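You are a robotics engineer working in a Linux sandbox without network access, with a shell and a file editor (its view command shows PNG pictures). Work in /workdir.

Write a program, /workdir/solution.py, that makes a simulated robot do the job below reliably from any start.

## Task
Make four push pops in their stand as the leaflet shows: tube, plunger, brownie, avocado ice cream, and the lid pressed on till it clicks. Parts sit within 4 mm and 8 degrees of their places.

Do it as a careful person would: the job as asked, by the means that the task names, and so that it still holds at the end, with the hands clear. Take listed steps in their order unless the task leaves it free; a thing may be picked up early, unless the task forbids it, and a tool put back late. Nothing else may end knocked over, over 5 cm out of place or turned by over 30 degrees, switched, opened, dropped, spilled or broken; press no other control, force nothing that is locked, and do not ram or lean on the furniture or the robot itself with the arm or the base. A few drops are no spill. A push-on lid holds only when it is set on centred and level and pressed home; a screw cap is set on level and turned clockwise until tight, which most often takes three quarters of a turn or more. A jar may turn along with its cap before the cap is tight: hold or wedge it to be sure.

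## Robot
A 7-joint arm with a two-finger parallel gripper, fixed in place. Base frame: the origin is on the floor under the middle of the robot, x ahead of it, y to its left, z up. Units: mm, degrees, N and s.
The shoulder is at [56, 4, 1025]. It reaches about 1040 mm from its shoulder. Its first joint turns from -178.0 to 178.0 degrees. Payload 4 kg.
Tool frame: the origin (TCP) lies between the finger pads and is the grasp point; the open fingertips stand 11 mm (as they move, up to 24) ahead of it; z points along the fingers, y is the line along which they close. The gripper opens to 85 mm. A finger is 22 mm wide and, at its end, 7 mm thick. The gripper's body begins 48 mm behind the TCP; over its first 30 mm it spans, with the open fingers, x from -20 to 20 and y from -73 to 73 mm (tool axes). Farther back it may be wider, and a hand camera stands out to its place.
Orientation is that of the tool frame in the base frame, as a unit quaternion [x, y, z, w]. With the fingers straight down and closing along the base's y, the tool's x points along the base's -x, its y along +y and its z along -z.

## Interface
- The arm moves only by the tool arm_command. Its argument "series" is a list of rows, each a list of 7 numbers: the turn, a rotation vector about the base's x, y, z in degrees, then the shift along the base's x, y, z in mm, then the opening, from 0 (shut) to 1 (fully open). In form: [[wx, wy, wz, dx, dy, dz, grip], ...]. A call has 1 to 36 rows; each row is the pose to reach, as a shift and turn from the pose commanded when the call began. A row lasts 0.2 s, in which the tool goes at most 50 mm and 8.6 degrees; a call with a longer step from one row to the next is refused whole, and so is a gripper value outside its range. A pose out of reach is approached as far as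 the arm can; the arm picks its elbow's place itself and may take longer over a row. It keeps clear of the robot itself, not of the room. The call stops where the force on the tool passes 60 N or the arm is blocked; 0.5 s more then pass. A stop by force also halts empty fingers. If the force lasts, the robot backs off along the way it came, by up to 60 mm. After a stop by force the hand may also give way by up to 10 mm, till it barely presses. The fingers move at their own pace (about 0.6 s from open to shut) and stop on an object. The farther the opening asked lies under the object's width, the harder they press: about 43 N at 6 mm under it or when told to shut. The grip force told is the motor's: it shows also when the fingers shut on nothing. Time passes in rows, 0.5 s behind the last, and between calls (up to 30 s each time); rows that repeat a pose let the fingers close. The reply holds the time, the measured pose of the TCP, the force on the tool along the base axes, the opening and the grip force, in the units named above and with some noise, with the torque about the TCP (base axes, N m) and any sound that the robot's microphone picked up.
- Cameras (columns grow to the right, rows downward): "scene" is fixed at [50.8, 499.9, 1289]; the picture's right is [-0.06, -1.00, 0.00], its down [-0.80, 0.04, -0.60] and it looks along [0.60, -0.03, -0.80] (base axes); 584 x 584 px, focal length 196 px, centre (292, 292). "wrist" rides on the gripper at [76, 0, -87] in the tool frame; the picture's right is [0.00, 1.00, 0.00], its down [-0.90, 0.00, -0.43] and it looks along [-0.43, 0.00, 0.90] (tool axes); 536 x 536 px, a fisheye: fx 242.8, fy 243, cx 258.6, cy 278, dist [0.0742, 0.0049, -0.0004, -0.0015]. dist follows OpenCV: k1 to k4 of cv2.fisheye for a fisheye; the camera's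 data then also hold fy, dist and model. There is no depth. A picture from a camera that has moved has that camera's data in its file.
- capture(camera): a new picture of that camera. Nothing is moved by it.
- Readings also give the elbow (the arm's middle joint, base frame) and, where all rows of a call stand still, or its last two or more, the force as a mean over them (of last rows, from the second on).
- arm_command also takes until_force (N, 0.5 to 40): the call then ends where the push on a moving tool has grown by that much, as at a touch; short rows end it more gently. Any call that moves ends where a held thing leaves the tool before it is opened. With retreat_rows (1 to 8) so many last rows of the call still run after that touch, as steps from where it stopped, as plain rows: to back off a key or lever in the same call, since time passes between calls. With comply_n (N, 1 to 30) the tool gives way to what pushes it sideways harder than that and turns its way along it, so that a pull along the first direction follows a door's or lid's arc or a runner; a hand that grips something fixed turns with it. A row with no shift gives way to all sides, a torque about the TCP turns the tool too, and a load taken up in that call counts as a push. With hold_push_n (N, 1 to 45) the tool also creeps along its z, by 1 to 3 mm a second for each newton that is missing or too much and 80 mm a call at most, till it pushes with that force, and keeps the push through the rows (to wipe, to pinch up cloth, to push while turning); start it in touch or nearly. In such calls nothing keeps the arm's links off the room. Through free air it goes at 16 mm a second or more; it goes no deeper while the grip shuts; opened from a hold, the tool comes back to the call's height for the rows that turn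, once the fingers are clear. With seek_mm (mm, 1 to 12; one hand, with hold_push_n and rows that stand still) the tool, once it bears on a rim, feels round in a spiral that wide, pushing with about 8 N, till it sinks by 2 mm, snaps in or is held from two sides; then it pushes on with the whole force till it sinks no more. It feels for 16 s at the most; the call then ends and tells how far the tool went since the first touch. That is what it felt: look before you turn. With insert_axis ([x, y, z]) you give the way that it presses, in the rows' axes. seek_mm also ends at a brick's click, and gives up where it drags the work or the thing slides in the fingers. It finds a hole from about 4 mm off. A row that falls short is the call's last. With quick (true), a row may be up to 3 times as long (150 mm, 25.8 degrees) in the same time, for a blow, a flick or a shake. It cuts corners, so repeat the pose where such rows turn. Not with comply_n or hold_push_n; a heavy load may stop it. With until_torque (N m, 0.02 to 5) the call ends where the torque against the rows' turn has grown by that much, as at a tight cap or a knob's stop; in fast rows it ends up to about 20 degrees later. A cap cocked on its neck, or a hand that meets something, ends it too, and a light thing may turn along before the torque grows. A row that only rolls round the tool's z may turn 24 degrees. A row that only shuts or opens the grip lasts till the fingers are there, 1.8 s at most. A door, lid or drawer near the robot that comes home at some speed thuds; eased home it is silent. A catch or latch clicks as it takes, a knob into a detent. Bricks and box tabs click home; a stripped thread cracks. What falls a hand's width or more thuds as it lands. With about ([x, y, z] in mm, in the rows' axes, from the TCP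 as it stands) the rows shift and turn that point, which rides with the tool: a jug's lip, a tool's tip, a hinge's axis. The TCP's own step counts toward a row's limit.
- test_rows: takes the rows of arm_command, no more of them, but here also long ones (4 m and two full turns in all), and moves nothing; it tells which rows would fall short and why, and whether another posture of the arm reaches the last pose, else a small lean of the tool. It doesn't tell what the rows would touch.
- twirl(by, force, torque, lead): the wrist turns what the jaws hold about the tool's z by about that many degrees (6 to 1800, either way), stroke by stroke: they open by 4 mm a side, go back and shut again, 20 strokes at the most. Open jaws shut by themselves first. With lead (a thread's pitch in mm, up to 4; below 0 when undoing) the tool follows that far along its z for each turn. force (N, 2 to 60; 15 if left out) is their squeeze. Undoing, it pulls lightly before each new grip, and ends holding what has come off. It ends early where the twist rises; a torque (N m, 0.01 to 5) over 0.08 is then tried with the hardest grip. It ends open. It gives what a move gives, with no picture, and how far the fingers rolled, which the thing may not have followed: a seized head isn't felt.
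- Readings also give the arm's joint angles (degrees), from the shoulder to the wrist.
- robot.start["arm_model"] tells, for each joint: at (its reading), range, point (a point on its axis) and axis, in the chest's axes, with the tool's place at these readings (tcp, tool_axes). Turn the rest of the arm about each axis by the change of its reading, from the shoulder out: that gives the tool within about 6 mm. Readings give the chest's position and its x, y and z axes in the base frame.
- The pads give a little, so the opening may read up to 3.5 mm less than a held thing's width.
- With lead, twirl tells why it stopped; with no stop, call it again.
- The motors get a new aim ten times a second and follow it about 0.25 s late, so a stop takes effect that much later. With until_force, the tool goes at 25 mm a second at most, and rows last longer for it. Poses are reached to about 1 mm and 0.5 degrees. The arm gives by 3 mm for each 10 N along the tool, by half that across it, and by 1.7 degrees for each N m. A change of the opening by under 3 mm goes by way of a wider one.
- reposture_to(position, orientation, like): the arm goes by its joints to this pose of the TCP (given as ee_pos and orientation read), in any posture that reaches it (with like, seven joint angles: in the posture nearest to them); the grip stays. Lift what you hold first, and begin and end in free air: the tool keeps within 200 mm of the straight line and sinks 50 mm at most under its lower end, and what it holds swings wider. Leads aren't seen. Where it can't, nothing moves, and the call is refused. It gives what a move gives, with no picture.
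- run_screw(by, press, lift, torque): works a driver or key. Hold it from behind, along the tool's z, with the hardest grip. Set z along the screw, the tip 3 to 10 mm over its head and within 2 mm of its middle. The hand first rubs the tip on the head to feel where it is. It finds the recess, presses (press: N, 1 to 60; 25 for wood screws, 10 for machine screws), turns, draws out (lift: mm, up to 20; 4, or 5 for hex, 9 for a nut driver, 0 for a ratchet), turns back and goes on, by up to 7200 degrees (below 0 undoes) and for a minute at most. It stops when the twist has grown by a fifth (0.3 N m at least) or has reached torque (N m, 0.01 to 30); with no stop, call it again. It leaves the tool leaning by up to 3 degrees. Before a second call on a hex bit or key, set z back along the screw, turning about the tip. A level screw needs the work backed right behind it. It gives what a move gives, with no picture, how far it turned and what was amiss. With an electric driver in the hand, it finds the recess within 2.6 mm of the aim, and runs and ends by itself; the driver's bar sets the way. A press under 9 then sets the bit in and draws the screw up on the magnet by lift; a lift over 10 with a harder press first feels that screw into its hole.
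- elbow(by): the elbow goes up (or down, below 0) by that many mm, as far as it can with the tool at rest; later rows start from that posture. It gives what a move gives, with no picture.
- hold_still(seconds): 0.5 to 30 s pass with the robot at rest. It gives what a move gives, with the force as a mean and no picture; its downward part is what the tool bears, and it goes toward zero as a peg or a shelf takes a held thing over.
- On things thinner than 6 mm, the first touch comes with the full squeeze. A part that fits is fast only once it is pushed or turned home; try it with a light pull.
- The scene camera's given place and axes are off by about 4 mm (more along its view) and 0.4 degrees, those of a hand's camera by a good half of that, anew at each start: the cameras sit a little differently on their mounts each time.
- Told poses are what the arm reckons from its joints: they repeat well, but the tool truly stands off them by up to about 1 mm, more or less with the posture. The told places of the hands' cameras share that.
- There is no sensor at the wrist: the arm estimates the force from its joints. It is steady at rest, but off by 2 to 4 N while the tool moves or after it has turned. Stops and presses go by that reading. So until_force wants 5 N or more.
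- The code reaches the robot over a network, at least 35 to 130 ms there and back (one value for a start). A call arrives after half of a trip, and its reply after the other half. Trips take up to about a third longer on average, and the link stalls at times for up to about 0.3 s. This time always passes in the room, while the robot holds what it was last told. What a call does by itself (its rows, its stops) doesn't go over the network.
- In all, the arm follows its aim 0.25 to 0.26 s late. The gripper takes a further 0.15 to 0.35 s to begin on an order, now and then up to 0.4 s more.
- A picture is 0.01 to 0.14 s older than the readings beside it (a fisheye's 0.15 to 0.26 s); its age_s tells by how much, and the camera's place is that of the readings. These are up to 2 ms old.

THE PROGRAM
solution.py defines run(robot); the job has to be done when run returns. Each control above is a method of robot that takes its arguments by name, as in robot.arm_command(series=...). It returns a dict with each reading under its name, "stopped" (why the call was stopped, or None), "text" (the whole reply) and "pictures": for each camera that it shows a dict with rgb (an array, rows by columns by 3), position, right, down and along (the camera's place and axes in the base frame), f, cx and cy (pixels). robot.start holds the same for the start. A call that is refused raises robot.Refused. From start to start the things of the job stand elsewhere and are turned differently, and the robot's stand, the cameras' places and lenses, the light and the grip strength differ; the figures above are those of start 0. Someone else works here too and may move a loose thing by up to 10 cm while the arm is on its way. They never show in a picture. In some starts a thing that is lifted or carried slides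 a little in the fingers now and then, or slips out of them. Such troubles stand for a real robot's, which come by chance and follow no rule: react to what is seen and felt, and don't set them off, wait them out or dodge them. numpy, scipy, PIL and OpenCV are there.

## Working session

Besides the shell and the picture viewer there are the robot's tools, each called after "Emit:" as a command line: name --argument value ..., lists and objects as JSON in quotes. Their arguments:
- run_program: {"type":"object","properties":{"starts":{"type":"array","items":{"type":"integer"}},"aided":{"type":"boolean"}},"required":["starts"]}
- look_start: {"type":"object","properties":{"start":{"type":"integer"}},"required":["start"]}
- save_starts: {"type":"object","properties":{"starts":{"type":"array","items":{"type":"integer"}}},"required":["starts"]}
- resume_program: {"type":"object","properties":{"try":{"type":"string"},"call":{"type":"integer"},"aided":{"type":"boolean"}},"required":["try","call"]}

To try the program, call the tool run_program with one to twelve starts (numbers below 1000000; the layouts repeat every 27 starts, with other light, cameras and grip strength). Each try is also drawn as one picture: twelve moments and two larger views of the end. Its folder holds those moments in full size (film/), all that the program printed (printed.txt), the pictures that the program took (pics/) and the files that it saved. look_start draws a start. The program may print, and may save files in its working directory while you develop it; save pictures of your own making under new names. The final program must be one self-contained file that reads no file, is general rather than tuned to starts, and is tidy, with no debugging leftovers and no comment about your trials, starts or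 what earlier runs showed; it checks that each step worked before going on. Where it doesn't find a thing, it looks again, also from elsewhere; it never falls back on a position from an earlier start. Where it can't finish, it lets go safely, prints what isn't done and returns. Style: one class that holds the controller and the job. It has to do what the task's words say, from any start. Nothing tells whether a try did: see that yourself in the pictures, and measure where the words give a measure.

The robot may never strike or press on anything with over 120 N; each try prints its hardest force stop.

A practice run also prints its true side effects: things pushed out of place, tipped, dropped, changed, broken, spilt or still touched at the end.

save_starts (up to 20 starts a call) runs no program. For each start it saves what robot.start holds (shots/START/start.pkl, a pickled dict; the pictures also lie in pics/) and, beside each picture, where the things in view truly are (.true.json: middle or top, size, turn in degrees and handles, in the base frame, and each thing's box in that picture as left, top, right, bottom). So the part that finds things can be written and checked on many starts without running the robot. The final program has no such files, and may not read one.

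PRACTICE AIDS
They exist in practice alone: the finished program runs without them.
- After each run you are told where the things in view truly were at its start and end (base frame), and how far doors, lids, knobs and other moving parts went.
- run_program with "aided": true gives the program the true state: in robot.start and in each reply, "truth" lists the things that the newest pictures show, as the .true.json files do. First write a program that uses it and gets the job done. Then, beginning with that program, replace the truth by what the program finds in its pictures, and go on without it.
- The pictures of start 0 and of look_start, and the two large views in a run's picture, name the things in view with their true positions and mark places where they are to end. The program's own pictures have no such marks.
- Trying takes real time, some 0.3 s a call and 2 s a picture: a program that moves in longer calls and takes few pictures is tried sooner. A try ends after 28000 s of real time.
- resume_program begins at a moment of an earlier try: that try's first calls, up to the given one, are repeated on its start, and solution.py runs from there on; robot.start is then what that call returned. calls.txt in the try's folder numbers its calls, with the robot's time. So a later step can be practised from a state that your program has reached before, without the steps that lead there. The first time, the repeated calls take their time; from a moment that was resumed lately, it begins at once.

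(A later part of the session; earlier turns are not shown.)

```bash
cd /workdir && cat src/40_see.py
```

```text
    # Pictures

    def look(self, camera="wrist"):
        self.read(self.robot.hold_still(seconds=0.5))
        return self.view_of(self.robot.capture(camera=camera)["pictures"][camera])

    def view_of(self, picture):
        rgb = np.asarray(picture["rgb"], np.float32)
        tone = np.log(blur(rgb, 0.7) + 10) @ TONES
        view = Record(told_eye=np.array(picture["position"], float),
                      told_axes=np.array([picture[name] for name in ("right", "down", "along")], float),
                      focal=np.float32([picture["f"], picture.get("fy", picture["f"])]),
                      middle=np.float32([picture["cx"], picture["cy"]]),
                      dist=picture["dist"] if picture.get("model") == "fisheye" else None,
                      rgb=blur(rgb, 0.5), tone=tone, edges=edge_field(tone), likeness={}, width=self.width)
        if view.dist is not None:
            view.told_eye, view.told_axes = self.position + self.axes @ self.camera_place, self.camera_axes @ self.axes.T
        self.situate(view)
        if self.stand is None:
            colours = tone[view.depth > 0]
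        else:
            points = level_grid(self.stand.centre, self.stand.yaw, (-220, 150), (-400, 400), 10) + TABLE * UP
            pixels = project(view, points)
            colours = sample(tone, pixels)[in_sight(view, points, pixels)]
        colours = colours[np.all(np.abs(colours - self.wood) < [0.8, 0.2, 0.1], 1)]
        view.wood = np.median(colours, 0) if len(colours) > 50 else self.wood
        return view

    def situate(self, view):
        """Give a view its corrected place, and how far each of its pixels can see."""
        error = self.mount_error * (view.dist is not None)
        view.eye = view.told_eye + error[:3] @ view.told_axes
        view.axes = turn(error[3:]) @ view.told_axes
        height, width = view.tone.shape[:2]
        view.depth = np.full((height, width), 3000, np.float32)
        if view.dist is None:
            return
        pixels = np.dstack(np.meshgrid(np.arange(width), np.arange(height)))
        directions = rays(view, pixels[::2, ::2] + 0.5)
        for solid in self.solids("stand", "rack", "leaflet"):
            local = directions @ solid.axes + 1e-9
            middle, extent = (solid.centre - view.eye) @ solid.axes / local, solid.half / np.abs(local)
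            near, far = (middle - extent).max(-1), (middle + extent).min(-1)
            depth = np.float32(np.where((near < far) & (near > 0), near + 6, 3000))
            view.depth = np.minimum(view.depth, cv2.resize(depth, (width, height), interpolation=cv2.INTER_NEAREST))
        sections = finger_sections(view.width)
        for side in (-1, 1):
            corners = np.array([[(s * x, side * y, z) for s in (-1, 0, 1) for y in (inner, outer)]
                                for x, inner, outer, z in sections])
            shown = project(view, (corners - self.camera_place) @ self.camera_axes.T @ view.told_axes + view.told_eye)
            for pair in zip(shown, shown[1:]):
                cv2.fillConvexPoly(view.depth, cv2.convexHull(np.int32(np.vstack(pair))), 0)
        view.depth[(np.linalg.norm(pixels - view.middle, axis=-1) > 288) | (pixels[..., 1] > 412)] = 0
        view.depth = cv2.erode(view.depth, np.ones((5, 5)), borderType=cv2.BORDER_CONSTANT, borderValue=0)

    # The room

    def solids(self, *names):
        return [solid for name in names for solid in self.fixtures.get(name, [])]

    def spot(self, ahead, left, height):
        """A point given from the stand's middle; ahead is away from the robot."""
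        return self.stand.centre + turn(self.stand.yaw * UP) @ [ahead, left, height]

    def set_stand(self, centre, yaw):
        if heading(yaw) @ (centre - self.shoulder) < 0:
            yaw += 180
        self.stand = Record(centre=centre * [1, 1, 0], yaw=wrap(yaw))
        self.fixtures["stand"] = [block(self.spot(0, 0, TABLE), turn(yaw * UP), half)
                                  for half in ([34, 158, SOCKET_FLOOR - TABLE], [48, 165, 14])]

    def sight_stand(self, views):
        """Place the stand roughly by its colour."""
        grid = level_grid(self.shoulder, 0.0, (-300, 1000), (-900, 900), 10)
        pink = np.max([mosaic([view], [likeness(view, "stand")], grid + 805 * UP) for view in views], 0)
        score, centre, yaw = best_placing(grid, [(pink, border(18, 150)), (-pink, border(75, 200))], range(-90, 90, 3))
        if score > 0.2:
            self.set_stand(centre, yaw)
        return score > 0.2

    def find_stand(self, views):
        """Place the stand by the rims of its sockets."""
        grid = level_grid(self.stand.centre, self.stand.yaw, (-200, 200), (-300, 300), 2)
        pink = mosaic(views, [likeness(view, "stand") for view in views], grid + SOCKET_FLOOR * UP)
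        lines = mosaic(views, [np.linalg.norm(view.edges, axis=2) for view in views], grid + SOCKET_RIM * UP)
        rims = circle(SOCKETS[:, None] * [0, 1, 0], UP, 28.7, 40)[0].reshape(-1, 3)
        score, centre, yaw = best_placing(grid, [(pink, border(31, 154)), (-pink, border(46, 170)), (2 * lines, rims)],
                                          self.stand.yaw + np.arange(-24, 24, 0.75))
        if score > 1.2:
            self.set_stand(centre, yaw)
        return score > 1.2

    def socket_edges(self, shift, swell):
        """The sockets' holes and rims, with the stand moved by (x, y, yaw) and their radii swollen."""
        middles = self.stand.centre + [*shift[:2], 0] + SOCKETS[:, None] * heading(self.stand.yaw + 90 + shift[2])
        circles = [circle(middles + height * UP, np.tile(UP, (4, 1)), radius, 24) for height, radius in
                   ((SOCKET_FLOOR, 8.9 + swell[0]), (SOCKET_RIM, 27.2 - swell[1]), (SOCKET_RIM, 30.2 + swell[1]))]
        return [np.concatenate(column, 1).reshape(-1, 3) for column in zip(*circles)] + [True]

    def calibrate(self, views):
        """Fit the stand's place and the camera's place on its mount together."""
        def model(x):
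            edges = self.socket_edges(x[6:9], x[9:])
            return [(Record(**{**vars(view), "eye": view.told_eye + x[:3] @ view.told_axes,
                               "axes": turn(x[3:6]) @ view.told_axes}), *edges) for view in views]

        def middles(x):
            return np.concatenate([project(*shown[:2]).reshape(4, -1, 2).mean(1) for shown in model(x)])

        spread = np.array([8, 8, 8, 1, 1, 1, 20, 20, 5, 0.3, 0.3])
        shifts = np.float32(np.mgrid[-14:15, -14:15].reshape(2, -1).T)
        support = []
        for view, points, tangents, _ in model(0 * spread):
            pixels, normals = trace(view, points, tangents)
            shifted = edge_support(view, pixels + shifts[:, None], normals) * in_sight(view, points, pixels)
            support.extend(shifted.reshape(len(shifts), 4, -1).mean(2).T)
        gaps, clear = shifts[np.argmax(support, 1)], np.max(support, 1) > 0.35
        slopes = np.stack([(middles(0.05 * step) - middles(0 * step))[clear].ravel() / 0.05 for step in np.eye(11)], 1)
        rough = robust_step(slopes, gaps[clear].ravel(), 1, 0 * spread, spread, (30, 8, 4, 2, 1, 1))
        x = rough + fit_edges(lambda step: model(rough + step), spread, (1.5, 1.5, 1.5, 1, 1))
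        self.mount_error = x[:6]
        self.set_stand(self.stand.centre + [x[6], x[7], 0], self.stand.yaw + x[8])
        for view in views:
            self.situate(view)

    def find_fixtures(self, views):
        """Place the table, the wall, the rack, the tray and the leaflet."""
        grid = level_grid(self.stand.centre, self.stand.yaw, (-420, 520), (-640, 640), 4)

        def laid(what, height):
            return mosaic(views, [likeness(view, what) for view in views], grid + height * UP)

        def row(ahead, left):
            return np.stack(np.broadcast_arrays(ahead, left, 0), -1)

        yaws = self.stand.yaw + np.arange(-30, 30.1, 1.5)
        wood, grey, red = laid("wood", TABLE), laid("grey", TABLE + 4), laid("rack", RACK_TOP)
        holes = mosaic(views, [np.clip(blur(view.tone[..., 0], 4) - view.tone[..., 0], 0, 0.3) for view in views],
                       grid + RACK_TOP * UP)
        _, centre, yaw = best_placing(grid, [(red, border(19, 134)), (-red, border(34, 149)),
                                             (3 * holes * blur(red, 2), row(0, SOCKETS))], yaws)
        self.fixtures["rack"] = [self.fit_block(views, centre, yaw, [24, 140, RACK_TOP - TABLE])]

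        _, centre, yaw = best_placing(grid, [(grey, border(140, 70)), (wood, border(158, 88))], yaws)
        self.tray = self.fit_block(views, centre, yaw, [150, 80, 12])
        self.fixtures["tray"] = [
            block(self.tray.centre + side * self.tray.axes @ offset, self.tray.axes, half) for side in (-1, 1)
            for offset, half in (([147, 0, 0], [5, 80, 13]), ([0, 77, 0], [150, 5, 13]))]

        ground = np.where(distance(grid + TABLE * UP, [self.tray]) < 5, np.float32(1), wood - grey)
        light = mosaic(views, [view.tone[..., 0] - view.wood[0] for view in views], grid + TABLE * UP)
        length, depth = np.arange(60, 800, 8), np.arange(10, 520, 8)
        _, corner, yaw = best_placing(grid, [(ground, row(depth, 6)), (-ground, row(depth, -6)),
                                             (ground, row(depth, 20)), (-ground, row(depth, -40)),
                                             (3 * light, row(6, length)), (-3 * light, row(-6, length))], yaws)
        self.table = self.fit_block(views, corner + turn(yaw * UP) @ [345, 600, 0], yaw, [345, 600, 0])
        self.fixtures["wall"] = [block(self.table.centre - 1118 * self.table.axes[:, 1], self.table.axes,
                                       [3000, 500, 3000])]

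        foot = np.arange(-204, 205, 8)
        _, centre, yaw = best_placing(grid, [(-ground, row(6, foot)), (ground, row(-6, foot)),
                                             (0.3 * grey, row(8, [-203, 203])), (0.3 * wood, row(8, [-220, 220]))], yaws)

        def sheet(x):
            axes = turn((yaw + x[2]) * UP) @ turn([0, -62, 0])
            return block(centre + [x[0], x[1], TABLE] + axes @ [150, 0, -70], axes, [150, 211, 70])

        self.fixtures["leaflet"] = [sheet(fit_edges(lambda x: [(view, *top_edges(sheet(x)), True) for view in views],
                                                    [5, 5, 2], (8, 6, 4, 3, 2)))]
        for view in views:
            self.situate(view)

    def fit_block(self, views, centre, yaw, half):
        """A block on the table, set by the edges of its top."""
        def placed(x):
            return block(centre + [x[0], x[1], TABLE], turn((yaw + x[2]) * UP), half)

        return placed(fit_edges(lambda x: [(view, *top_edges(placed(x)), True) for view in views], [4, 4, 2]))

    def find_clutter(self, views):
        """Put posts over whatever else stands on the table."""
        grid = level_grid(self.stand.centre, self.stand.yaw, (-300, 400), (-420, 640), 4)
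        known = self.solids("stand", "rack", "leaflet", "wall") + [self.tray] + [s for part in self.loose for s in rods(part)]
        unknown = (distance(grid + (TABLE + 10) * UP, known) > 22) & (self.table_margin(grid) > 10)
        self.fixtures["clutter"] = []
        other = [1 - likeness(view, "wood") for view in views]
        filled = blur(mosaic(views, other, grid + (TABLE + 15) * UP, doubt=0.05), 2) > 0.8
        for place in grid[::5, ::5][(filled & unknown)[::5, ::5]]:
            if distance(place + (RACK_TOP + 30) * UP, known) > 15:
                self.fixtures["clutter"].append(Record(centre=place + TABLE * UP, axis=UP, half=np.array([22.0, 80.0])))

    def table_margin(self, points):
        return (self.table.half - np.abs((points - self.table.centre) @ self.table.axes))[..., :2].min(-1)

    def stand_shift(self, view):
        """How far the stand seems shifted in this view, and how well its edges then fit."""
        plate, rims = top_edges(self.fixtures["stand"][0]), self.socket_edges(np.zeros(3), np.zeros(2))
        shown = np.concatenate([np.arange(72) >= (48 if parts else 0) for parts in self.seated])
        points, tangents = (np.vstack([plate[index], rims[index][shown]]) for index in (0, 1))
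        shift = fit_edges(lambda x: [(view, points + x, tangents, True)], [2, 2, 0.5], (3, 2, 1.5, 1.5))
        pixels, normals = trace(view, points + shift, tangents)
        seen = in_sight(view, points + shift, pixels)
        return shift, edge_support(view, pixels, normals)[seen].sum() / (seen.sum() + 1)

    # The parts

    def parts(self):
        return self.loose + sum(self.seated, [])

    def guesses(self, kind, seed, count):
        """Random poses in which a part may rest near a point."""
        axis = unit(self.random.normal(size=(count, 3)))
        if kind == "plunger":
            axis[::3] = unit(unit(axis[::3] * [1, 1, 0]) + 0.28 * UP)
        else:
            axis[::3], axis[1::3] = unit(axis[::3] * [1, 1, 0]), UP
        centre = seed + self.random.normal(size=(count, 3)) * [6, 6, 8]
        _, half, radius = SHAPES[kind][0]
        centre += axis * self.random.uniform(-0.7, 0.7, (count, 1)) * half
        centre[::2, 2] = TABLE + 1 + (half * np.abs(axis[:, 2]) + radius * np.hypot(axis[:, 0], axis[:, 1]))[::2]
        return centre, axis

    def plausibility(self, views, kind, centre, axis):
        """Resemblance, less a charge for sinking into what bears the part, or for floating."""
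        edges, inside, outside = resemblance(views, kind, centre, axis)
        colour = 0.1 + 0.9 * ramp(inside, 0, 0.9) * (0.45 + 0.55 * ramp(inside - outside, 0, 0.5))
        points = corners(kind, centre, axis)
        over_table = points[..., 2] - TABLE
        gaps = np.minimum(over_table, distance(points, self.solids("rack", "stand", "leaflet", "wall")))
        borne = np.minimum(gaps, distance(points, [rods(parts[0])[0] for parts in self.seated if parts]))
        amiss = np.maximum(borne.min(1) - 8, 0) + np.maximum(-3 - gaps[:, :24].min(1), 0)
        return (edges + 0.15) / 1.15 * colour - np.minimum(0.015 * amiss, 0.25)

    def search(self, views, kind, centre, axis, rounds=(4, 2.5, 1.5, 1)):
        """Breed the best of these poses until one fits the views."""
        for size in rounds:
            best = np.repeat(np.argsort(-self.plausibility(views, kind, centre, axis))[:12], 25)
            scale = size * (np.arange(len(best)) % 25 > 0)[:, None]
            centre = centre[best] + scale * self.random.normal(size=(len(best), 3)) * 0.7
            axis = unit(axis[best] + scale * self.random.normal(size=(len(best), 3)) * 0.03 * (np.arange(len(best)) % 3 > 0)[:, None])
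        best = np.argmax(self.plausibility(views, kind, centre, axis))
        return Record(kind=kind, centre=centre[best], axis=axis[best])

    def refine(self, views, part, shifts, leans, reaches=(3, 2, 1.5, 1.5)):
        """A part fitted to the edges; the lengths of the shifts and leans tell how free it is."""
        shifts, leans = np.reshape(shifts, (-1, 3)), np.reshape(leans, (-1, 3))

        def posed(x):
            return Record(kind=part.kind, centre=part.centre + x[:len(shifts)] @ unit(shifts),
                          axis=unit(part.axis + np.radians(x[len(shifts):]) @ unit(leans)))

        def model(x):
            now = posed(x)
            return [(view, *(column[0] for column in outline(now.kind, now.centre[None], now.axis[None], view.eye, 60)))
                    for view in views]

        return self.rated(views, posed(fit_edges(model, np.linalg.norm([*shifts, *leans], axis=1), reaches)))

    def rated(self, views, part):
        part.score = self.plausibility(views, part.kind, part.centre[None], part.axis[None])[0]
        return part

    def identify(self, views, kind, seed):
        """The best pose of a part of this kind near a point, from the views that show it best."""
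        near = seed + 14 * np.vstack([np.eye(3), -np.eye(3)])
        worth = [in_sight(view, near, project(view, near)).mean() / np.linalg.norm(view.eye - seed) for view in views]
        views = [views[index] for index in np.argsort(worth)[::-1][:5] if worth[index] >= 0.15 * max(worth)]
        part = self.search(views, kind, *self.guesses(kind, seed, 2400 if kind == "plunger" else 900))
        part = self.refine(views, part, 4 * np.eye(3), 8 * np.array(across(part.axis)))
        gap = corners(kind, part.centre[None], part.axis[None])[0, :24, 2].min() - self.floor_under(part.centre)
        if abs(gap) < 5:
            lowered = self.refine(views, Record(kind=kind, centre=part.centre - gap * UP, axis=part.axis),
                                  3 * LEVEL, 2 * np.array(across(part.axis)))
            part = lowered if lowered.score > part.score - 0.04 else part
        return part if kind == "plunger" else self.settle(views, part)

    def settle(self, views, part):
        """Set a part flat on the table or the tray if that fits as well, and tell its top from its bottom."""
        half, poses = SHAPES[part.kind][0][1], [part]
        for sign, height in [(1, half)] + [(-1, half + LID_DOME)] * (part.kind == "lid"):
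            centres = (part.centre + self.random.normal(size=(500, 3)) * 7) * [1, 1, 0]
            centres[:, 2] = self.floor_under(part.centre) + height
            best = np.argmax(self.plausibility(views, part.kind, centres, 0 * centres + UP))
            poses.append(self.refine(views, Record(kind=part.kind, centre=centres[best], axis=sign * UP), LEVEL * 3, []))
        part = max(poses, key=lambda pose: pose.score + 0.04 * (pose is not poses[0]))
        if part.kind == "tube":
            ends = part.centre + np.array([[-half], [half]]) * part.axis
            discs = circle(ends, np.array([part.axis] * 2), 15, 12)[0]
            clouding = mosaic(views, [view.wood[1] - view.tone[..., 1] for view in views], discs).mean(1)
            upside_down = clouding[1] > clouding[0] + 0.12 * part.axis[2]
        elif part.kind == "lid" and abs(part.axis[2]) > 0.8:
            gap = corners("lid", part.centre[None], part.axis[None])[0, :, 2].min() - self.floor_under(part.centre)
            upside_down = (3 < gap < 12) == (part.axis[2] > 0)
        elif part.kind == "lid":
            bulge = mosaic(views, [likeness(view, "lid") for view in views], part.centre + [[-10], [10]] * part.axis)
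            upside_down = bulge[0] > bulge[1]
        else:
            upside_down = part.axis[2] < 0
        part.axis = -part.axis if upside_down else part.axis
        return part

    def floor_under(self, point):
        return TRAY_FLOOR if distance(point * [1, 1, 0] + TABLE * UP, [self.tray]) < 0 else TABLE

    def agreement(self, view, part, doubt=1):
        """The share of a part's outline that a view can see, and how well edges and colour there fit it."""
        points, tangents, facing = outline(part.kind, part.centre[None], part.axis[None], view.eye, 60)
        pixels, normals = trace(view, points, tangents)
        seen = facing & in_sight(view, points, pixels)
        colour = resemblance([view], part.kind, part.centre[None], part.axis[None])[1, 0]
        return seen.sum() / facing.sum(), edge_support(view, pixels, normals)[seen].sum() / (seen.sum() + doubt), colour

    def confirm(self, view, part):
        """A loose part as this view shows it; None if it is not there, and the part itself if hidden."""
        sight = part.centre + np.arange(25, 200, 8)[:, None] * unit(view.eye - part.centre)
        others = [solid for other in self.parts() if other is not part for solid in rods(other)]
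        if (np.linalg.norm(view.eye - part.centre) > 450 or self.agreement(view, part)[0] < 0.6
                or distance(sight, others + self.solids("clutter")).min() < 2):
            return part
        swivel = [6 * unit(np.cross(part.axis, UP))] if abs(part.axis[2]) < 0.95 else []
        seen = self.refine([view], part, np.diag([4, 4, 0.2]), swivel, (4, 3, 2, 1.5))
        _, edges, colour = self.agreement(view, seen)
        return seen if edges > 0.3 and colour > 0.3 else None

    def measure_held(self, view, held):
        """The held part in the tool's frame: as it was gripped, slid, or slid and turned. Its pixels are masked."""
        pose, closing = (self.position, self.axes), self.axes[:, 1]
        expected = carried(held, pose)
        pitch, sight = np.cross(closing, expected.axis), unit(expected.centre - view.eye)
        draws = self.random.normal(size=(4, 2000, 1)) * np.linspace(0, 1.3, 2000)[:, None]
        fits = []
        for sideways, lengthways, swivel, charge in ((1.6, 0.7, 0.4, 0), (7, 7, 1, 0.06), (7, 7, 18, 0.14)):
            centre = (expected.centre + sideways * draws[0] * pitch + lengthways * draws[1] * expected.axis
                      + 0.4 * draws[2] * closing)
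            axis = unit(expected.axis + np.radians(swivel) * draws[3] * pitch)
            best = np.argmax(resemblance([view], held.kind, centre, axis)[0] - 0.012 * np.sum(draws[..., 0] ** 2, 0))
            part = self.refine([view], Record(kind=held.kind, centre=centre[best], axis=axis[best]),
                               [2 * np.cross(closing, sight), 0.5 * closing, 0.4 * lengthways * sight],
                               [swivel * pitch, 0.4 * closing], (2, 1.5, 1.5))
            fits.append((self.agreement(view, part, doubt=20)[1] - charge, part))
        seen = max(fits, key=lambda fit: fit[0])[1]
        blot_out(view.depth, view, seen)
        return in_tool(seen, pose)

    def chances(self, views, kind, known):
        """Points over the table, and how much a further part of this kind seems to be at each."""
        for view in views:
            for part in known:
                if part.kind == kind:
                    blot_out(likeness(view, kind), view, part)
        grid = level_grid(self.stand.centre, self.stand.yaw, (-400, 480), (-520, 700), 4)
        points = grid + (TABLE + np.array([3, 20, 38, 55, 74]))[:, None, None, None] * UP
        colour = mosaic(views, [likeness(view, kind) for view in views], points, doubt=0.5)
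        free = (distance(points, self.fixtures["stand"]) > 4) & (distance(points, self.fixtures["leaflet"]) > 12)
        chance = np.array([blur(level, 2) for level in colour])
        if kind in ("tube", "plunger"):
            around = [np.roll(np.where(free, chance, 2), np.int32(10.5 * heading(a)[:2]), (1, 2)) for a in range(0, 360, 30)]
            chance = np.minimum(chance, 1) * (chance - np.maximum(around[:6], around[6:]).min(0) / 2
                                              - np.minimum(around, chance).mean(0) / 2)
            lines = mosaic(views, [blur(np.sum(view.edges ** 2, 2), 1) for view in views], points, doubt=0.5)
            in_tray = distance(grid, [block(self.tray.centre, self.tray.axes, [128, 58, 999])])
            chance *= np.where(in_tray < 24, 0.3, 1)
            chance[1] += (blur(lines[1], 3) - 0.15) * (in_tray < 0)
            if kind == "tube":
                off_rim = np.abs(np.hypot(*np.mgrid[-9:10, -9:10]) - 6.2)
                ring = (off_rim < 0.5) / np.sum(off_rim < 0.5) - (off_rim < 2.5) / np.sum(off_rim < 2.5)
                chance[2] += 4 * np.maximum(np.minimum(*(cv2.filter2D(lines[end], -1, ring) for end in (0, -1))), 0)
        chance *= free & (distance(points, [solid for part in known for solid in rods(part)]) > 10)
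        chance *= distance(grid + TABLE * UP, [self.table]) < 20
        return points, chance * ramp(np.linalg.norm(grid - self.stand.centre, axis=-1), 750, 400)

    def find_parts(self, views, kind, count, known):
        """Up to so many loose parts of this kind, other than the known ones."""
        sure, likely, seeds, chance = [], [], [], None
        while len(sure) < count and len(seeds) < 10 + 3 * count:
            if chance is None:
                points, chance = self.chances(views, kind, known + sure)
            for seed in seeds:
                chance *= np.linalg.norm(points - seed, axis=-1) > 20
            if chance.max() < 0.02:
                break
            seeds.append(points[np.unravel_index(np.argmax(chance), chance.shape)])
            part = self.identify(views, kind, seeds[-1])
            if part.score > SURE and apart(part, known + sure):
                sure, chance = sure + [part], None
            elif part.score > LIKELY:
                likely.append(part)
        for part in sorted(likely, key=lambda part: -part.score):
            if len(sure) < count and apart(part, known + sure):
                sure.append(part)
        return sure
```

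```bash
cd /workdir && cat src/50_move.py
```

```text
    # Moving

    def send(self, poses, **options):
        """Take the tool through these poses; False if it was stopped or fell short."""
        for first in range(0, len(poses), 36):
            batch = poses[first:first + 36]
            rows = [[*turn_between(self.aim[1], axes), *(position - self.aim[0]), self.opening / 85]
                    for position, axes in batch]
            self.read(self.robot.arm_command(series=np.array(rows).tolist(), **options))
            if self.reply["stopped"] or "out of reach" in self.reply["text"]:
                self.aim = (self.position, self.axes)
                return False
            self.aim = batch[-1]
        return True

    def move(self, *poses, step=40.0, **options):
        legs = zip((self.aim,) + poses, poses)
        return self.send([row for start, end in legs for row in line(start, end, step)], **options)

    def centre_on(self, pose):
        """Bob the tool until the joints' friction no longer keeps it beside this pose."""
        for attempt in range(7):
            miss = (pose[0] - self.position) * [1, 1, 0]
            if np.linalg.norm(miss) < 0.3:
                break
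            aim = self.aim[0] + 0.4 * miss * (attempt > 0)
            self.send([(aim + 1.5 * UP + 0.5 * unit(miss), pose[1]), (aim, pose[1])])

    def set_opening(self, opening):
        if opening != self.opening:
            self.opening = float(np.clip(opening, 0, 85))
            self.send([self.aim])

    def hub(self, position, yaw, height=TRAVEL):
        """A pose in free air near this one, fingers down, that the arm reaches in its plain posture."""
        position = position * [1, 1, 0] + height * UP
        for _ in range(4):
            for name, away in (("wall", 90), ("leaflet", 180)):
                if name in self.fixtures:
                    position += max(0, 135 - distance(position, self.fixtures[name])) * heading(self.stand.yaw + away)
            out = (position - self.shoulder) * [1, 1, 0]
            position = position - out + unit(out) * np.clip(np.linalg.norm(out), 270, 640 - 0.5 * (height - TRAVEL))
        return position, fingers_down(bearing(out) + np.clip(wrap(yaw - bearing(out)), -165, 165))

    def travel(self, hub):
        """Go by the joints from one pose in free air to another."""
        posture = plain_posture(hub[0] - self.shoulder, hub[1])
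        if np.abs(posture - self.joints).max() < 2:
            return self.move(hub)
        try:
            self.read(self.robot.reposture_to(position=hub[0].tolist(), like=posture.tolist(),
                                              orientation=Rotation.from_matrix(hub[1]).as_quat().tolist()))
        except self.robot.Refused:
            way = [arm_pose(self.joints + (posture - self.joints) * share) for share in np.linspace(0.1, 1, 10)]
            return self.move(*[(position + self.shoulder, axes) for position, axes, _, _ in way])
        self.aim = (self.position, self.axes) if self.reply["stopped"] else hub
        return not self.reply["stopped"]

    def withdraw(self):
        """Rise from wherever the tool is into free air."""
        self.move(lifted(self.aim, np.clip(TRAVEL - self.position[2], 0, HOVER)), step=20)
        self.move(self.hub(self.position - 100 * self.axes[:, 2], tool_yaw(self.axes)))

    def look_from(self, hub):
        self.travel(hub)
        return self.look()

    # Planning

    def obstacles(self, but=None):
        rims = [Record(centre=self.spot(0, left, SOCKET_FLOOR), axis=UP, half=np.array([30, 14])) for left in SOCKETS]
        column = Record(centre=self.shoulder - 340 * UP, axis=UP, half=np.array([60, 400]))
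        parts = [solid for part in self.parts() if part is not but for solid in rods(part)]
        return self.solids(*self.fixtures) + rims + [column] + parts

    def options(self, part, grip, play, lift=None):
        """The poses of a grip on a part with their costs, infinite where the hand has no room or the arm no reach.

        The fingers are to open by the play; with a lift, their lowest corner is brought to that height.
        """
        width, position, axes = grip
        if lift is not None:
            position = position + (lift - lowest_tip(position, axes, width))[..., None] * UP
        tilt, roll = angle(axes[..., 2], -UP), 90 - angle(axes[..., 1], UP)
        room = np.min([joint_room(plain_posture(position + up * UP - self.shoulder, axes)) for up in (0, HOVER)], 0)
        cost = 0.6 * (tilt / 45) ** 2 + 0.5 * (roll / 15) ** 2 + ramp(room, 14, 0) ** 2
        for place, frame in self.mishaps:
            cost += 1.5 * (np.linalg.norm(position - place, axis=-1) < 25) * (np.sum(axes * frame, (-1, -2)) > 2.8)
        usable = (tilt < 81) & (np.abs(roll) < 35) & (room > 0)
        cost[~usable] = np.inf
        if usable.any():
            balls = np.vstack([hand_balls(width + play), hand_balls(width)[:10]])
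            lowest = (position[usable][:, 2:] + axes[usable][:, 2] @ balls[:, :3].T - balls[:, 3]).min(1)
            gap = clearance(position[usable], axes[usable], balls, self.obstacles(part.beside))
            fits = (gap > 1.5) & (lowest > self.floor_under(part.centre) + 1.9)
            cost[usable] += np.where(fits, 2 * ramp(gap, 12, 1.5) ** 3, np.inf)
        return Record(part=part, width=width, play=play, lift=lift, position=position, axes=axes, cost=cost)

    def route(self, pose, opening, held, but):
        """Poses that lead from a hub to where the tool hovers over this pose; None if there is no free way."""
        obstacles = self.obstacles(but)
        load = np.insert(corners(held.kind, held.centre[None], held.axis[None])[0], 3, 4, axis=1)
        hub, near = self.hub(pose[0] - 100 * pose[1][:, 2], tool_yaw(pose[1])), raised(pose, 25)
        for back, rise in ((0, 0), (0, 60), (25, 0), (25, 60), (0, 120), (50, 0), (50, 60)):
            hover = (raised(pose, HOVER)[0] - back * unit(pose[1][:, 2] * [1, 1, 0]), pose[1])
            ways = [hub, raised(hover, rise), hover] if rise else [hub, hover]
            steps = [step for start, end in zip(ways, ways[1:]) for step in line(start, end, 15)]
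            room = clearance(*map(np.array, zip(*steps, *line(hover, near, 15))), hand_balls(opening), obstacles)
            wanted = np.minimum(np.arange(len(room), 0, -1) * 0.8, 10)
            if np.any(room < wanted) or clearance(*map(np.array, zip(*steps)), load, obstacles).min() < 3:
                continue
            joints = plain_posture(hub[0] - self.shoulder, hub[1])
            for position, axes in steps[::2] + [hover, near, pose]:
                joints = follow(joints, position - self.shoulder, axes)
                elbow = arm_pose(joints)[3][3] + self.shoulder
                if joint_room(joints) < -2 or distance(elbow, self.solids("wall")) < 85:
                    break
            else:
                return ways
        return None

    def cheapest(self, options, lean, held=None):
        """The cheapest of the options at one lean, with its route; without a route it is struck out instead."""
        yaw = np.argmin(options.cost[lean])
        pose = options.position[lean, yaw], options.axes[lean, yaw]
        held = held or in_tool(options.part, pose)
        route = self.route(pose, options.width + options.play, held, options.part.beside)
        if route is None:
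            options.cost[lean, yaw] = np.inf
            return None
        return Record(**vars(options), pose=pose, route=route, held=held)

    def pair(self, picks, puts, limit=np.inf):
        """The cheapest grip that serves both to pick a part up and to put it down."""
        for _ in range(120):
            totals = picks.cost.min(1) + puts.cost.min(1)
            lean = np.argmin(totals)
            if totals[lean] >= limit:
                break
            pick = self.cheapest(picks, lean)
            put = pick and self.cheapest(puts, lean, pick.held)
            if put:
                return Record(cost=totals[lean], pick=pick, put=put)
        return None

    def pick_options(self, part, hold="rim"):
        """Grips on a loose part, with the fingers well open or, failing room for that, barely."""
        part = Record(kind=part.kind, centre=part.centre, axis=part.axis, beside=part)
        if part.kind in FILLINGS and self.socket_under(part) is not None and part.centre[2] > TUBE_RIM - 20:
            return [self.edge_options(part)]
        wide, narrow = (self.options(part, grips(part, hold), play) for play in (14, 7))
        narrow.cost += 0.7
        return [wide, narrow]

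    def edge_options(self, part):
        """Grips on what stands out of a tube's mouth of a part that is stuck there."""
        _, high, radius = SHAPES[part.kind][0]
        sunk = TUBE_RIM + 3.2 - (part.centre + high * part.axis)[2]
        aside = np.clip(sunk / (np.hypot(*part.axis[:2]) + 0.01), 0, 11)
        _, position, axes = grips(part, "rim")
        position = position - (aside + 11) * ramp(aside, 0, 2) * unit(part.axis * [1, 1, 0])
        picks = self.options(part, (2 * np.sqrt(radius ** 2 - aside ** 2), position, axes), 9, TUBE_RIM + 2)
        picks.position -= 1.5 * UP
        picks.cost += aside * angle(axes[..., 2], -UP) / 20 + 20 * np.abs(axes[..., 2, 1]) - 2
        return picks

    def put_options(self, kind, socket, held=None):
        """Grips with which a part can be put in its place; what goes in a tube is let go in its mouth."""
        tube = self.seated[socket][0] if self.seated[socket] else None
        centre = (tube.centre if tube else self.spot(0, SOCKETS[socket], 0)) * [1, 1, 0] + SEATS[kind] * UP
        part = Record(kind=kind, centre=centre, axis=UP, beside=tube, socket=socket)
        grip = present_grip(part, held, self.width + 1) if held else grips(part, "rim")
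        puts = self.options(part, grip, 9, TUBE_RIM + 1.5 if kind in FILLINGS else None)
        puts.cost += (angle(puts.axes[..., 2], -UP) / (25 if kind == "lid" else 45)) ** 2
        return puts

    def plan(self, parts, places):
        """The cheapest way to take one of these parts to one of these places."""
        best = None
        ways = [(picks, puts) for part in parts for picks in self.pick_options(part) for puts in places]
        for picks, puts in sorted(ways, key=lambda way: np.min(way[0].cost.min(1) + way[1].cost.min(1))):
            best = self.pair(picks, puts, best.cost if best else np.inf) or best
        return best

    def free_spots(self, part):
        """A few places on the table with room round them, the roomiest first."""
        grid = level_grid(self.stand.centre, self.stand.yaw, (-300, 260), (-400, 480), 10).reshape(-1, 3)
        room = np.minimum(distance(grid + (TABLE + 10) * UP, self.obstacles(part)), self.table_margin(grid) - 10)
        out = np.linalg.norm((grid - self.shoulder)[:, :2], axis=1)
        worth = np.where(room > 45, np.minimum(room, 100) - 0.2 * np.maximum(np.abs(out - 480) - 110, 0), -np.inf)
        spots = []
        while len(spots) < 4 and worth.max() > 0:
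            spots.append(grid[np.argmax(worth)])
            worth[np.linalg.norm(grid - spots[-1], axis=1) < 70] = -np.inf
        return spots

    def rests(self, part):
        """Poses in which a part could be let go on a free spot of the table."""
        slopes = [0.27] if part.kind == "plunger" else [] if part.axis[2] > 0.5 else [1.0 * (part.kind == "lid")]
        axes = [unit(heading(yaw) + slope * UP) for slope in slopes for yaw in np.arange(0.0, 360, 30)]
        for spot in self.free_spots(part):
            for axis in axes + [UP] * (part.kind != "plunger"):
                points = corners(part.kind, spot[None], axis[None])[0]
                lift = (TABLE + 1.5 - points[:24, 2].min()) * UP
                if distance(points + lift, self.obstacles(part)).min() > 12:
                    yield Record(kind=part.kind, centre=spot + lift, axis=axis, beside=part, socket=None)

    def detour(self, part, places):
        """The cheapest way to lay a part down elsewhere, so that it can then be taken to one of these places."""
        onward = np.min([puts.cost.min(1) for puts in places], 0)
        regrips = [self.options(rest, grips(rest, "rim"), 20) for rest in self.rests(part)]
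        costs = [np.min(regrip.cost.min(1) + onward) for regrip in regrips]
        holds = ("rim", "stick", "faces") if part.kind == "plunger" else ("rim",)
        firsts = {hold: self.pick_options(part, hold) for hold in holds}
        best = None
        for cost, regrip in sorted(zip(costs, regrips), key=lambda entry: entry[0])[:8]:
            if not any(self.pair(regrip, puts, cost + 1) for puts in places):
                continue
            for hold in holds:
                puts = self.options(regrip.part, grips(regrip.part, hold), 16)
                for picks in firsts[hold]:
                    plan = self.pair(picks, puts, 2 * (best.cost - cost) if best else np.inf)
                    if plan:
                        best, plan.cost = plan, plan.cost / 2 + cost
        return best
```

```bash
cd /workdir && cat src/60_job.py
```

```text
    # Keeping track of the table

    def survey_views(self, turned=0.0):
        return [self.look_from(self.hub(self.spot(ahead, left, 0), self.stand.yaw + yaw + turned, height))
                for ahead, left, yaw, height in SURVEY]

    def views_round(self, point, offsets, height=TRAVEL):
        """Views from these places ahead of and left of a point, as the robot faces it."""
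        self.set_opening(85)
        yaw = bearing(point - self.shoulder)
        return [self.look_from(self.hub(point + turn(yaw * UP) @ [*offset, 0], yaw, height)) for offset in offsets]

    def get_bearings(self):
        """Find the stand, then everything round it."""
        views = [self.view_of(picture) for picture in self.robot.start["pictures"].values()]
        for sweep in (0.0, 45.0, -45.0, 90.0, -90.0):
            if self.sight_stand(views):
                views = [self.look_from(self.hub(self.spot(-70, 0, 0), self.stand.yaw, 1080))]
                if self.find_stand(views):
                    break
            views.append(self.look_from(self.hub(self.shoulder + 400 * heading(sweep), sweep, 1120)))
        else:
            return False
        self.wood = views[0].wood
        views += self.survey_views()
        self.calibrate(views)
        self.find_fixtures(views)
        self.take_stock(views)
        self.find_clutter(views)
        return True

    def missing(self, kind):
        return len(SOCKETS) - sum(part.kind == kind for part in self.parts())

    def take_stock(self, views):
        for kind in reversed(SEATS):
            self.loose += self.find_parts(views, kind, self.missing(kind), self.parts())

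    def socket_under(self, part):
        """The socket that a loose part lies over, if any."""
        gaps = [np.linalg.norm((part.centre - self.spot(0, left, 0))[:2]) for left in SOCKETS]
        return int(np.argmin(gaps)) if min(gaps) < 45 and part.centre[2] > SOCKET_FLOOR else None

    def forget(self, part):
        self.loose = [other for other in self.loose if other is not part]

    def still_there(self, part):
        """Look at a part and its neighbours; note the part's pose, forget what is gone, and tell if all is as it was."""
        view, unchanged = self.look(), True
        for other in self.loose:
            seen = self.confirm(view, other) if np.linalg.norm(other.centre - part.centre) < 220 else other
            if seen is None:
                self.forget(other)
                unchanged = False
            elif other is part:
                unchanged &= np.linalg.norm(seen.centre - part.centre) < 4 and angle(seen.axis, part.axis) < 5
                part.centre, part.axis = seen.centre, seen.axis
        return unchanged

    def look_again(self, around=None):
        """Look for the missing parts round a point and, failing that, all over the table."""
        if around is not None:
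            self.take_stock(self.views_round(around, [(-150, 0), (-30, -110), (40, 0), (-30, 110)]))
        if around is None or any(map(self.missing, SEATS)) or any(part.score < DOUBTFUL for part in self.loose):
            self.set_opening(85)
            self.loose = []
            self.take_stock(self.survey_views(self.random.uniform(-25, 25)))

    # Handling the parts

    def holds(self, width):
        return abs(self.width - width + 1) < 4

    def pick_up(self, pick):
        """Grip a part and bring it up to the hub; False if it has moved or did not come along."""
        part, route, count = pick.part.beside, pick.route, len(self.loose)
        self.set_opening(85)
        if self.travel(route[0]) and self.still_there(part):
            self.opening = pick.width + pick.play
            if self.move(*route[1:]):
                if self.still_there(part):
                    self.grip(pick, part)
                self.move(*route[::-1])
            else:
                self.mishaps.append(pick.pose)
                self.withdraw()
        if not self.holds(pick.width):
            self.held = None
        if not self.held and len(self.loose) < count:
            self.look_again(part.centre)
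        return self.held is not None

    def grip(self, pick, part):
        """From over a part, go down, shut the fingers on it if it is still there, and rise a little."""
        pose = matched(pick.pose, pick.held, part)
        arrived = self.move(raised(pose, 30)) and self.move(pose, step=5, until_force=9)
        if not arrived and np.linalg.norm(self.position - pose[0]) > 2:
            self.mishaps.append(pose)
            self.forget(part)
        elif self.still_there(part):
            self.forget(part)
            self.set_opening(pick.width - 12)
            if self.holds(pick.width):
                self.held = in_tool(part, (self.position, self.axes))
                self.held.centre[1], self.held.axis = pick.held.centre[1], pick.held.axis
            else:
                self.mishaps.append(pose)
                self.set_opening(pick.width + pick.play)
        self.move(raised(self.aim, 30), step=12)

    def line_up(self, put):
        """Look at the held part and the stand; the tool pose at which the part is to be let go."""
        view = self.look()
        self.held = self.measure_held(view, self.held)
        shift = np.zeros(3) if put.part.socket is None else self.stand_shift(view)[0]
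        pose = matched(put.pose, self.held, Record(centre=put.part.centre + shift, axis=put.part.axis))
        if put.lift:
            return lifted(pose, put.lift + shift[2] - lowest_tip(*pose, put.width))
        return lifted(pose, -2.5 if put.part.kind == "lid" and put.part.socket is not None else -0.5)

    def bring_over(self, put):
        """Carry the held part to over its place, and plan anew if it has turned in the fingers; None if that fails."""
        for _ in range(3):
            if not (self.travel(put.route[0]) and self.move(*put.route[1:]) and self.holds(put.width)):
                break
            pose = self.line_up(put)
            if angle(self.held.axis, put.held.axis) < 3 and np.linalg.norm(pose[0] - put.pose[0]) < 6:
                put.pose = pose
                return put
            self.move(*put.route[-2::-1])
            puts = self.options(put.part, present_grip(put.part, self.held, put.width), put.play, put.lift)
            puts.cost += 0.2 * (3 - np.sum(puts.axes * pose[1], (-1, -2)))
            put = None
            while put is None and puts.cost.min() < np.inf:
                put = self.cheapest(puts, 0, self.held)
            if put is None:
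                break
        return None

    def lower(self, put):
        """Lower the held part into its place; False if it meets something on the way or is lost."""
        kind, pose = put.part.kind, put.pose
        self.move(lifted(pose, HOVER), lifted(pose, 40), step=20)
        for _ in range(3):
            if not (self.move(lifted(pose, 20), step=5, until_force=9) and self.holds(put.width)):
                break
            pose = self.line_up(put)
            if angle(pose[1][:, 2], put.pose[1][:, 2]) > 8:
                break
            self.move(lifted(pose, 20))
            self.clicked = False
            arrived = self.move(pose, step=3, until_force=14 if kind == "lid" else 7)
            if arrived and put.lift:
                self.centre_on(pose)
            if self.clicked or self.position[2] - pose[0][2] < (6 if kind == "lid" else 3):
                return True
        return False

    def put_down(self, planned):
        """Bring the held part to its place, on the table or in a socket, let it go and see where it is."""
        put = self.bring_over(planned)
        placed = put is not None and self.lower(put)
        if placed:
            self.set_opening(put.width + put.play)
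            self.move(raised(self.aim, 30), step=15)
            self.move(*put.route[::-1])
        else:
            self.mishaps.append(planned.pose)
            self.withdraw()
        if not placed and self.holds(planned.width):
            self.look_again(self.set_aside())
        else:
            self.held = None
            if planned.part.socket is None or not self.inspect(planned.part.kind, planned.part.socket):
                self.look_again(planned.part.centre)

    def set_aside(self):
        """Lay the held part on a free spot of the table, just as it is held; give that spot."""
        spot = self.free_spots(self.held)[0]
        hub = self.hub(spot, self.stand.yaw + 90)
        self.travel(hub)
        part = carried(self.held, hub)
        lowest = min(corners(part.kind, part.centre[None], part.axis[None])[..., 2].min(), hub[0][2] - 27)
        self.move(lifted(hub, TABLE + 30 - lowest), step=20)
        self.move(lifted(hub, TABLE - lowest), step=5, until_force=7)
        self.set_opening(self.width + 16)
        self.held = None
        self.withdraw()
        return spot

    def sitting(self, views, kind, socket):
        """A part as it would sit in a socket, and how well edges and colour fit it in the worst of the views."""
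        centres = self.spot(0, SOCKETS[socket], SEATS[kind]) + self.random.uniform(-3.5, 3.5, (300, 3)) * [1, 1, 0]
        best = np.argmax(resemblance(views, kind, centres, 0 * centres + UP)[0])
        part = self.refine(views, Record(kind=kind, centre=centres[best], axis=UP), 2 * LEVEL, [], (2, 1.5, 1.5))
        return part, *np.min([self.agreement(view, part)[1:] for view in views], 0)

    def inspect(self, kind, socket):
        """Look at a socket and note the part there, as seated or else as loose; False if there is none."""
        seat = self.spot(0, SOCKETS[socket], SEATS[kind])
        views = self.views_round(seat, [(-25, 0), (-110, 0)], 965)
        for view in views:
            view.eye = view.eye - self.stand_shift(view)[0]
        part, edges, colour = self.sitting(views, kind, socket)
        if edges > 0.5 and colour > 0.45:
            self.seated[socket].append(part)
            if kind in FILLINGS:
                self.seated[socket][0] = self.sitting(views, "tube", socket)[0]
            return True
        views += self.views_round(seat, [(-60, -70), (-60, 70)], 975)
        part = self.identify(views, kind, np.r_[seat[:2], 865 if kind == "tube" else TUBE_RIM])
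        if part.score > DOUBTFUL:
            self.loose.append(part)
        return part.score > DOUBTFUL

    # The job

    def next_plan(self, kind, sockets):
        """The best next move: a part that sits badly is reset, else one is fetched, by a detour if need be."""
        parts = [part for part in self.loose if part.kind == kind]
        for part in parts:
            if self.socket_under(part) in sockets:
                self.forget(part)
                plan = self.plan([part], [self.put_options(kind, self.socket_under(part))])
                self.loose.append(part)
                if plan:
                    return plan
        blocked = [self.socket_under(part) for part in self.loose]
        places = [self.put_options(kind, socket) for socket in sockets if socket not in blocked]
        plan = self.plan(parts, places)
        if not places or (plan and plan.cost < 3.5):
            return plan
        for part in parts:
            detour = self.detour(part, places)
            if detour and (plan is None or detour.cost + 0.5 < plan.cost):
                return detour
        return plan

    def assemble(self):
        for layer, kind in enumerate(SEATS):
            surveys = 0
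            for _ in range(20):
                sockets = [socket for socket, parts in enumerate(self.seated) if len(parts) == layer]
                if not sockets or surveys > 2:
                    break
                plan = self.next_plan(kind, sockets)
                if plan is None:
                    surveys += 1
                    self.look_again()
                elif self.pick_up(plan.pick):
                    self.put_down(plan.put)

    def work(self):
        try:
            if self.get_bearings():
                self.assemble()
        except self.robot.Refused as refusal:
            print("The robot refused a move:", refusal)
            if self.held:
                self.withdraw()
                self.set_aside()
        for number, parts in enumerate(self.seated, 1):
            if len(parts) < len(SEATS):
                print(f"Not done: push pop {number} lacks its {', '.join(list(SEATS)[len(parts):])}.")


def run(robot):
    PushPopMaker(robot).work()
```

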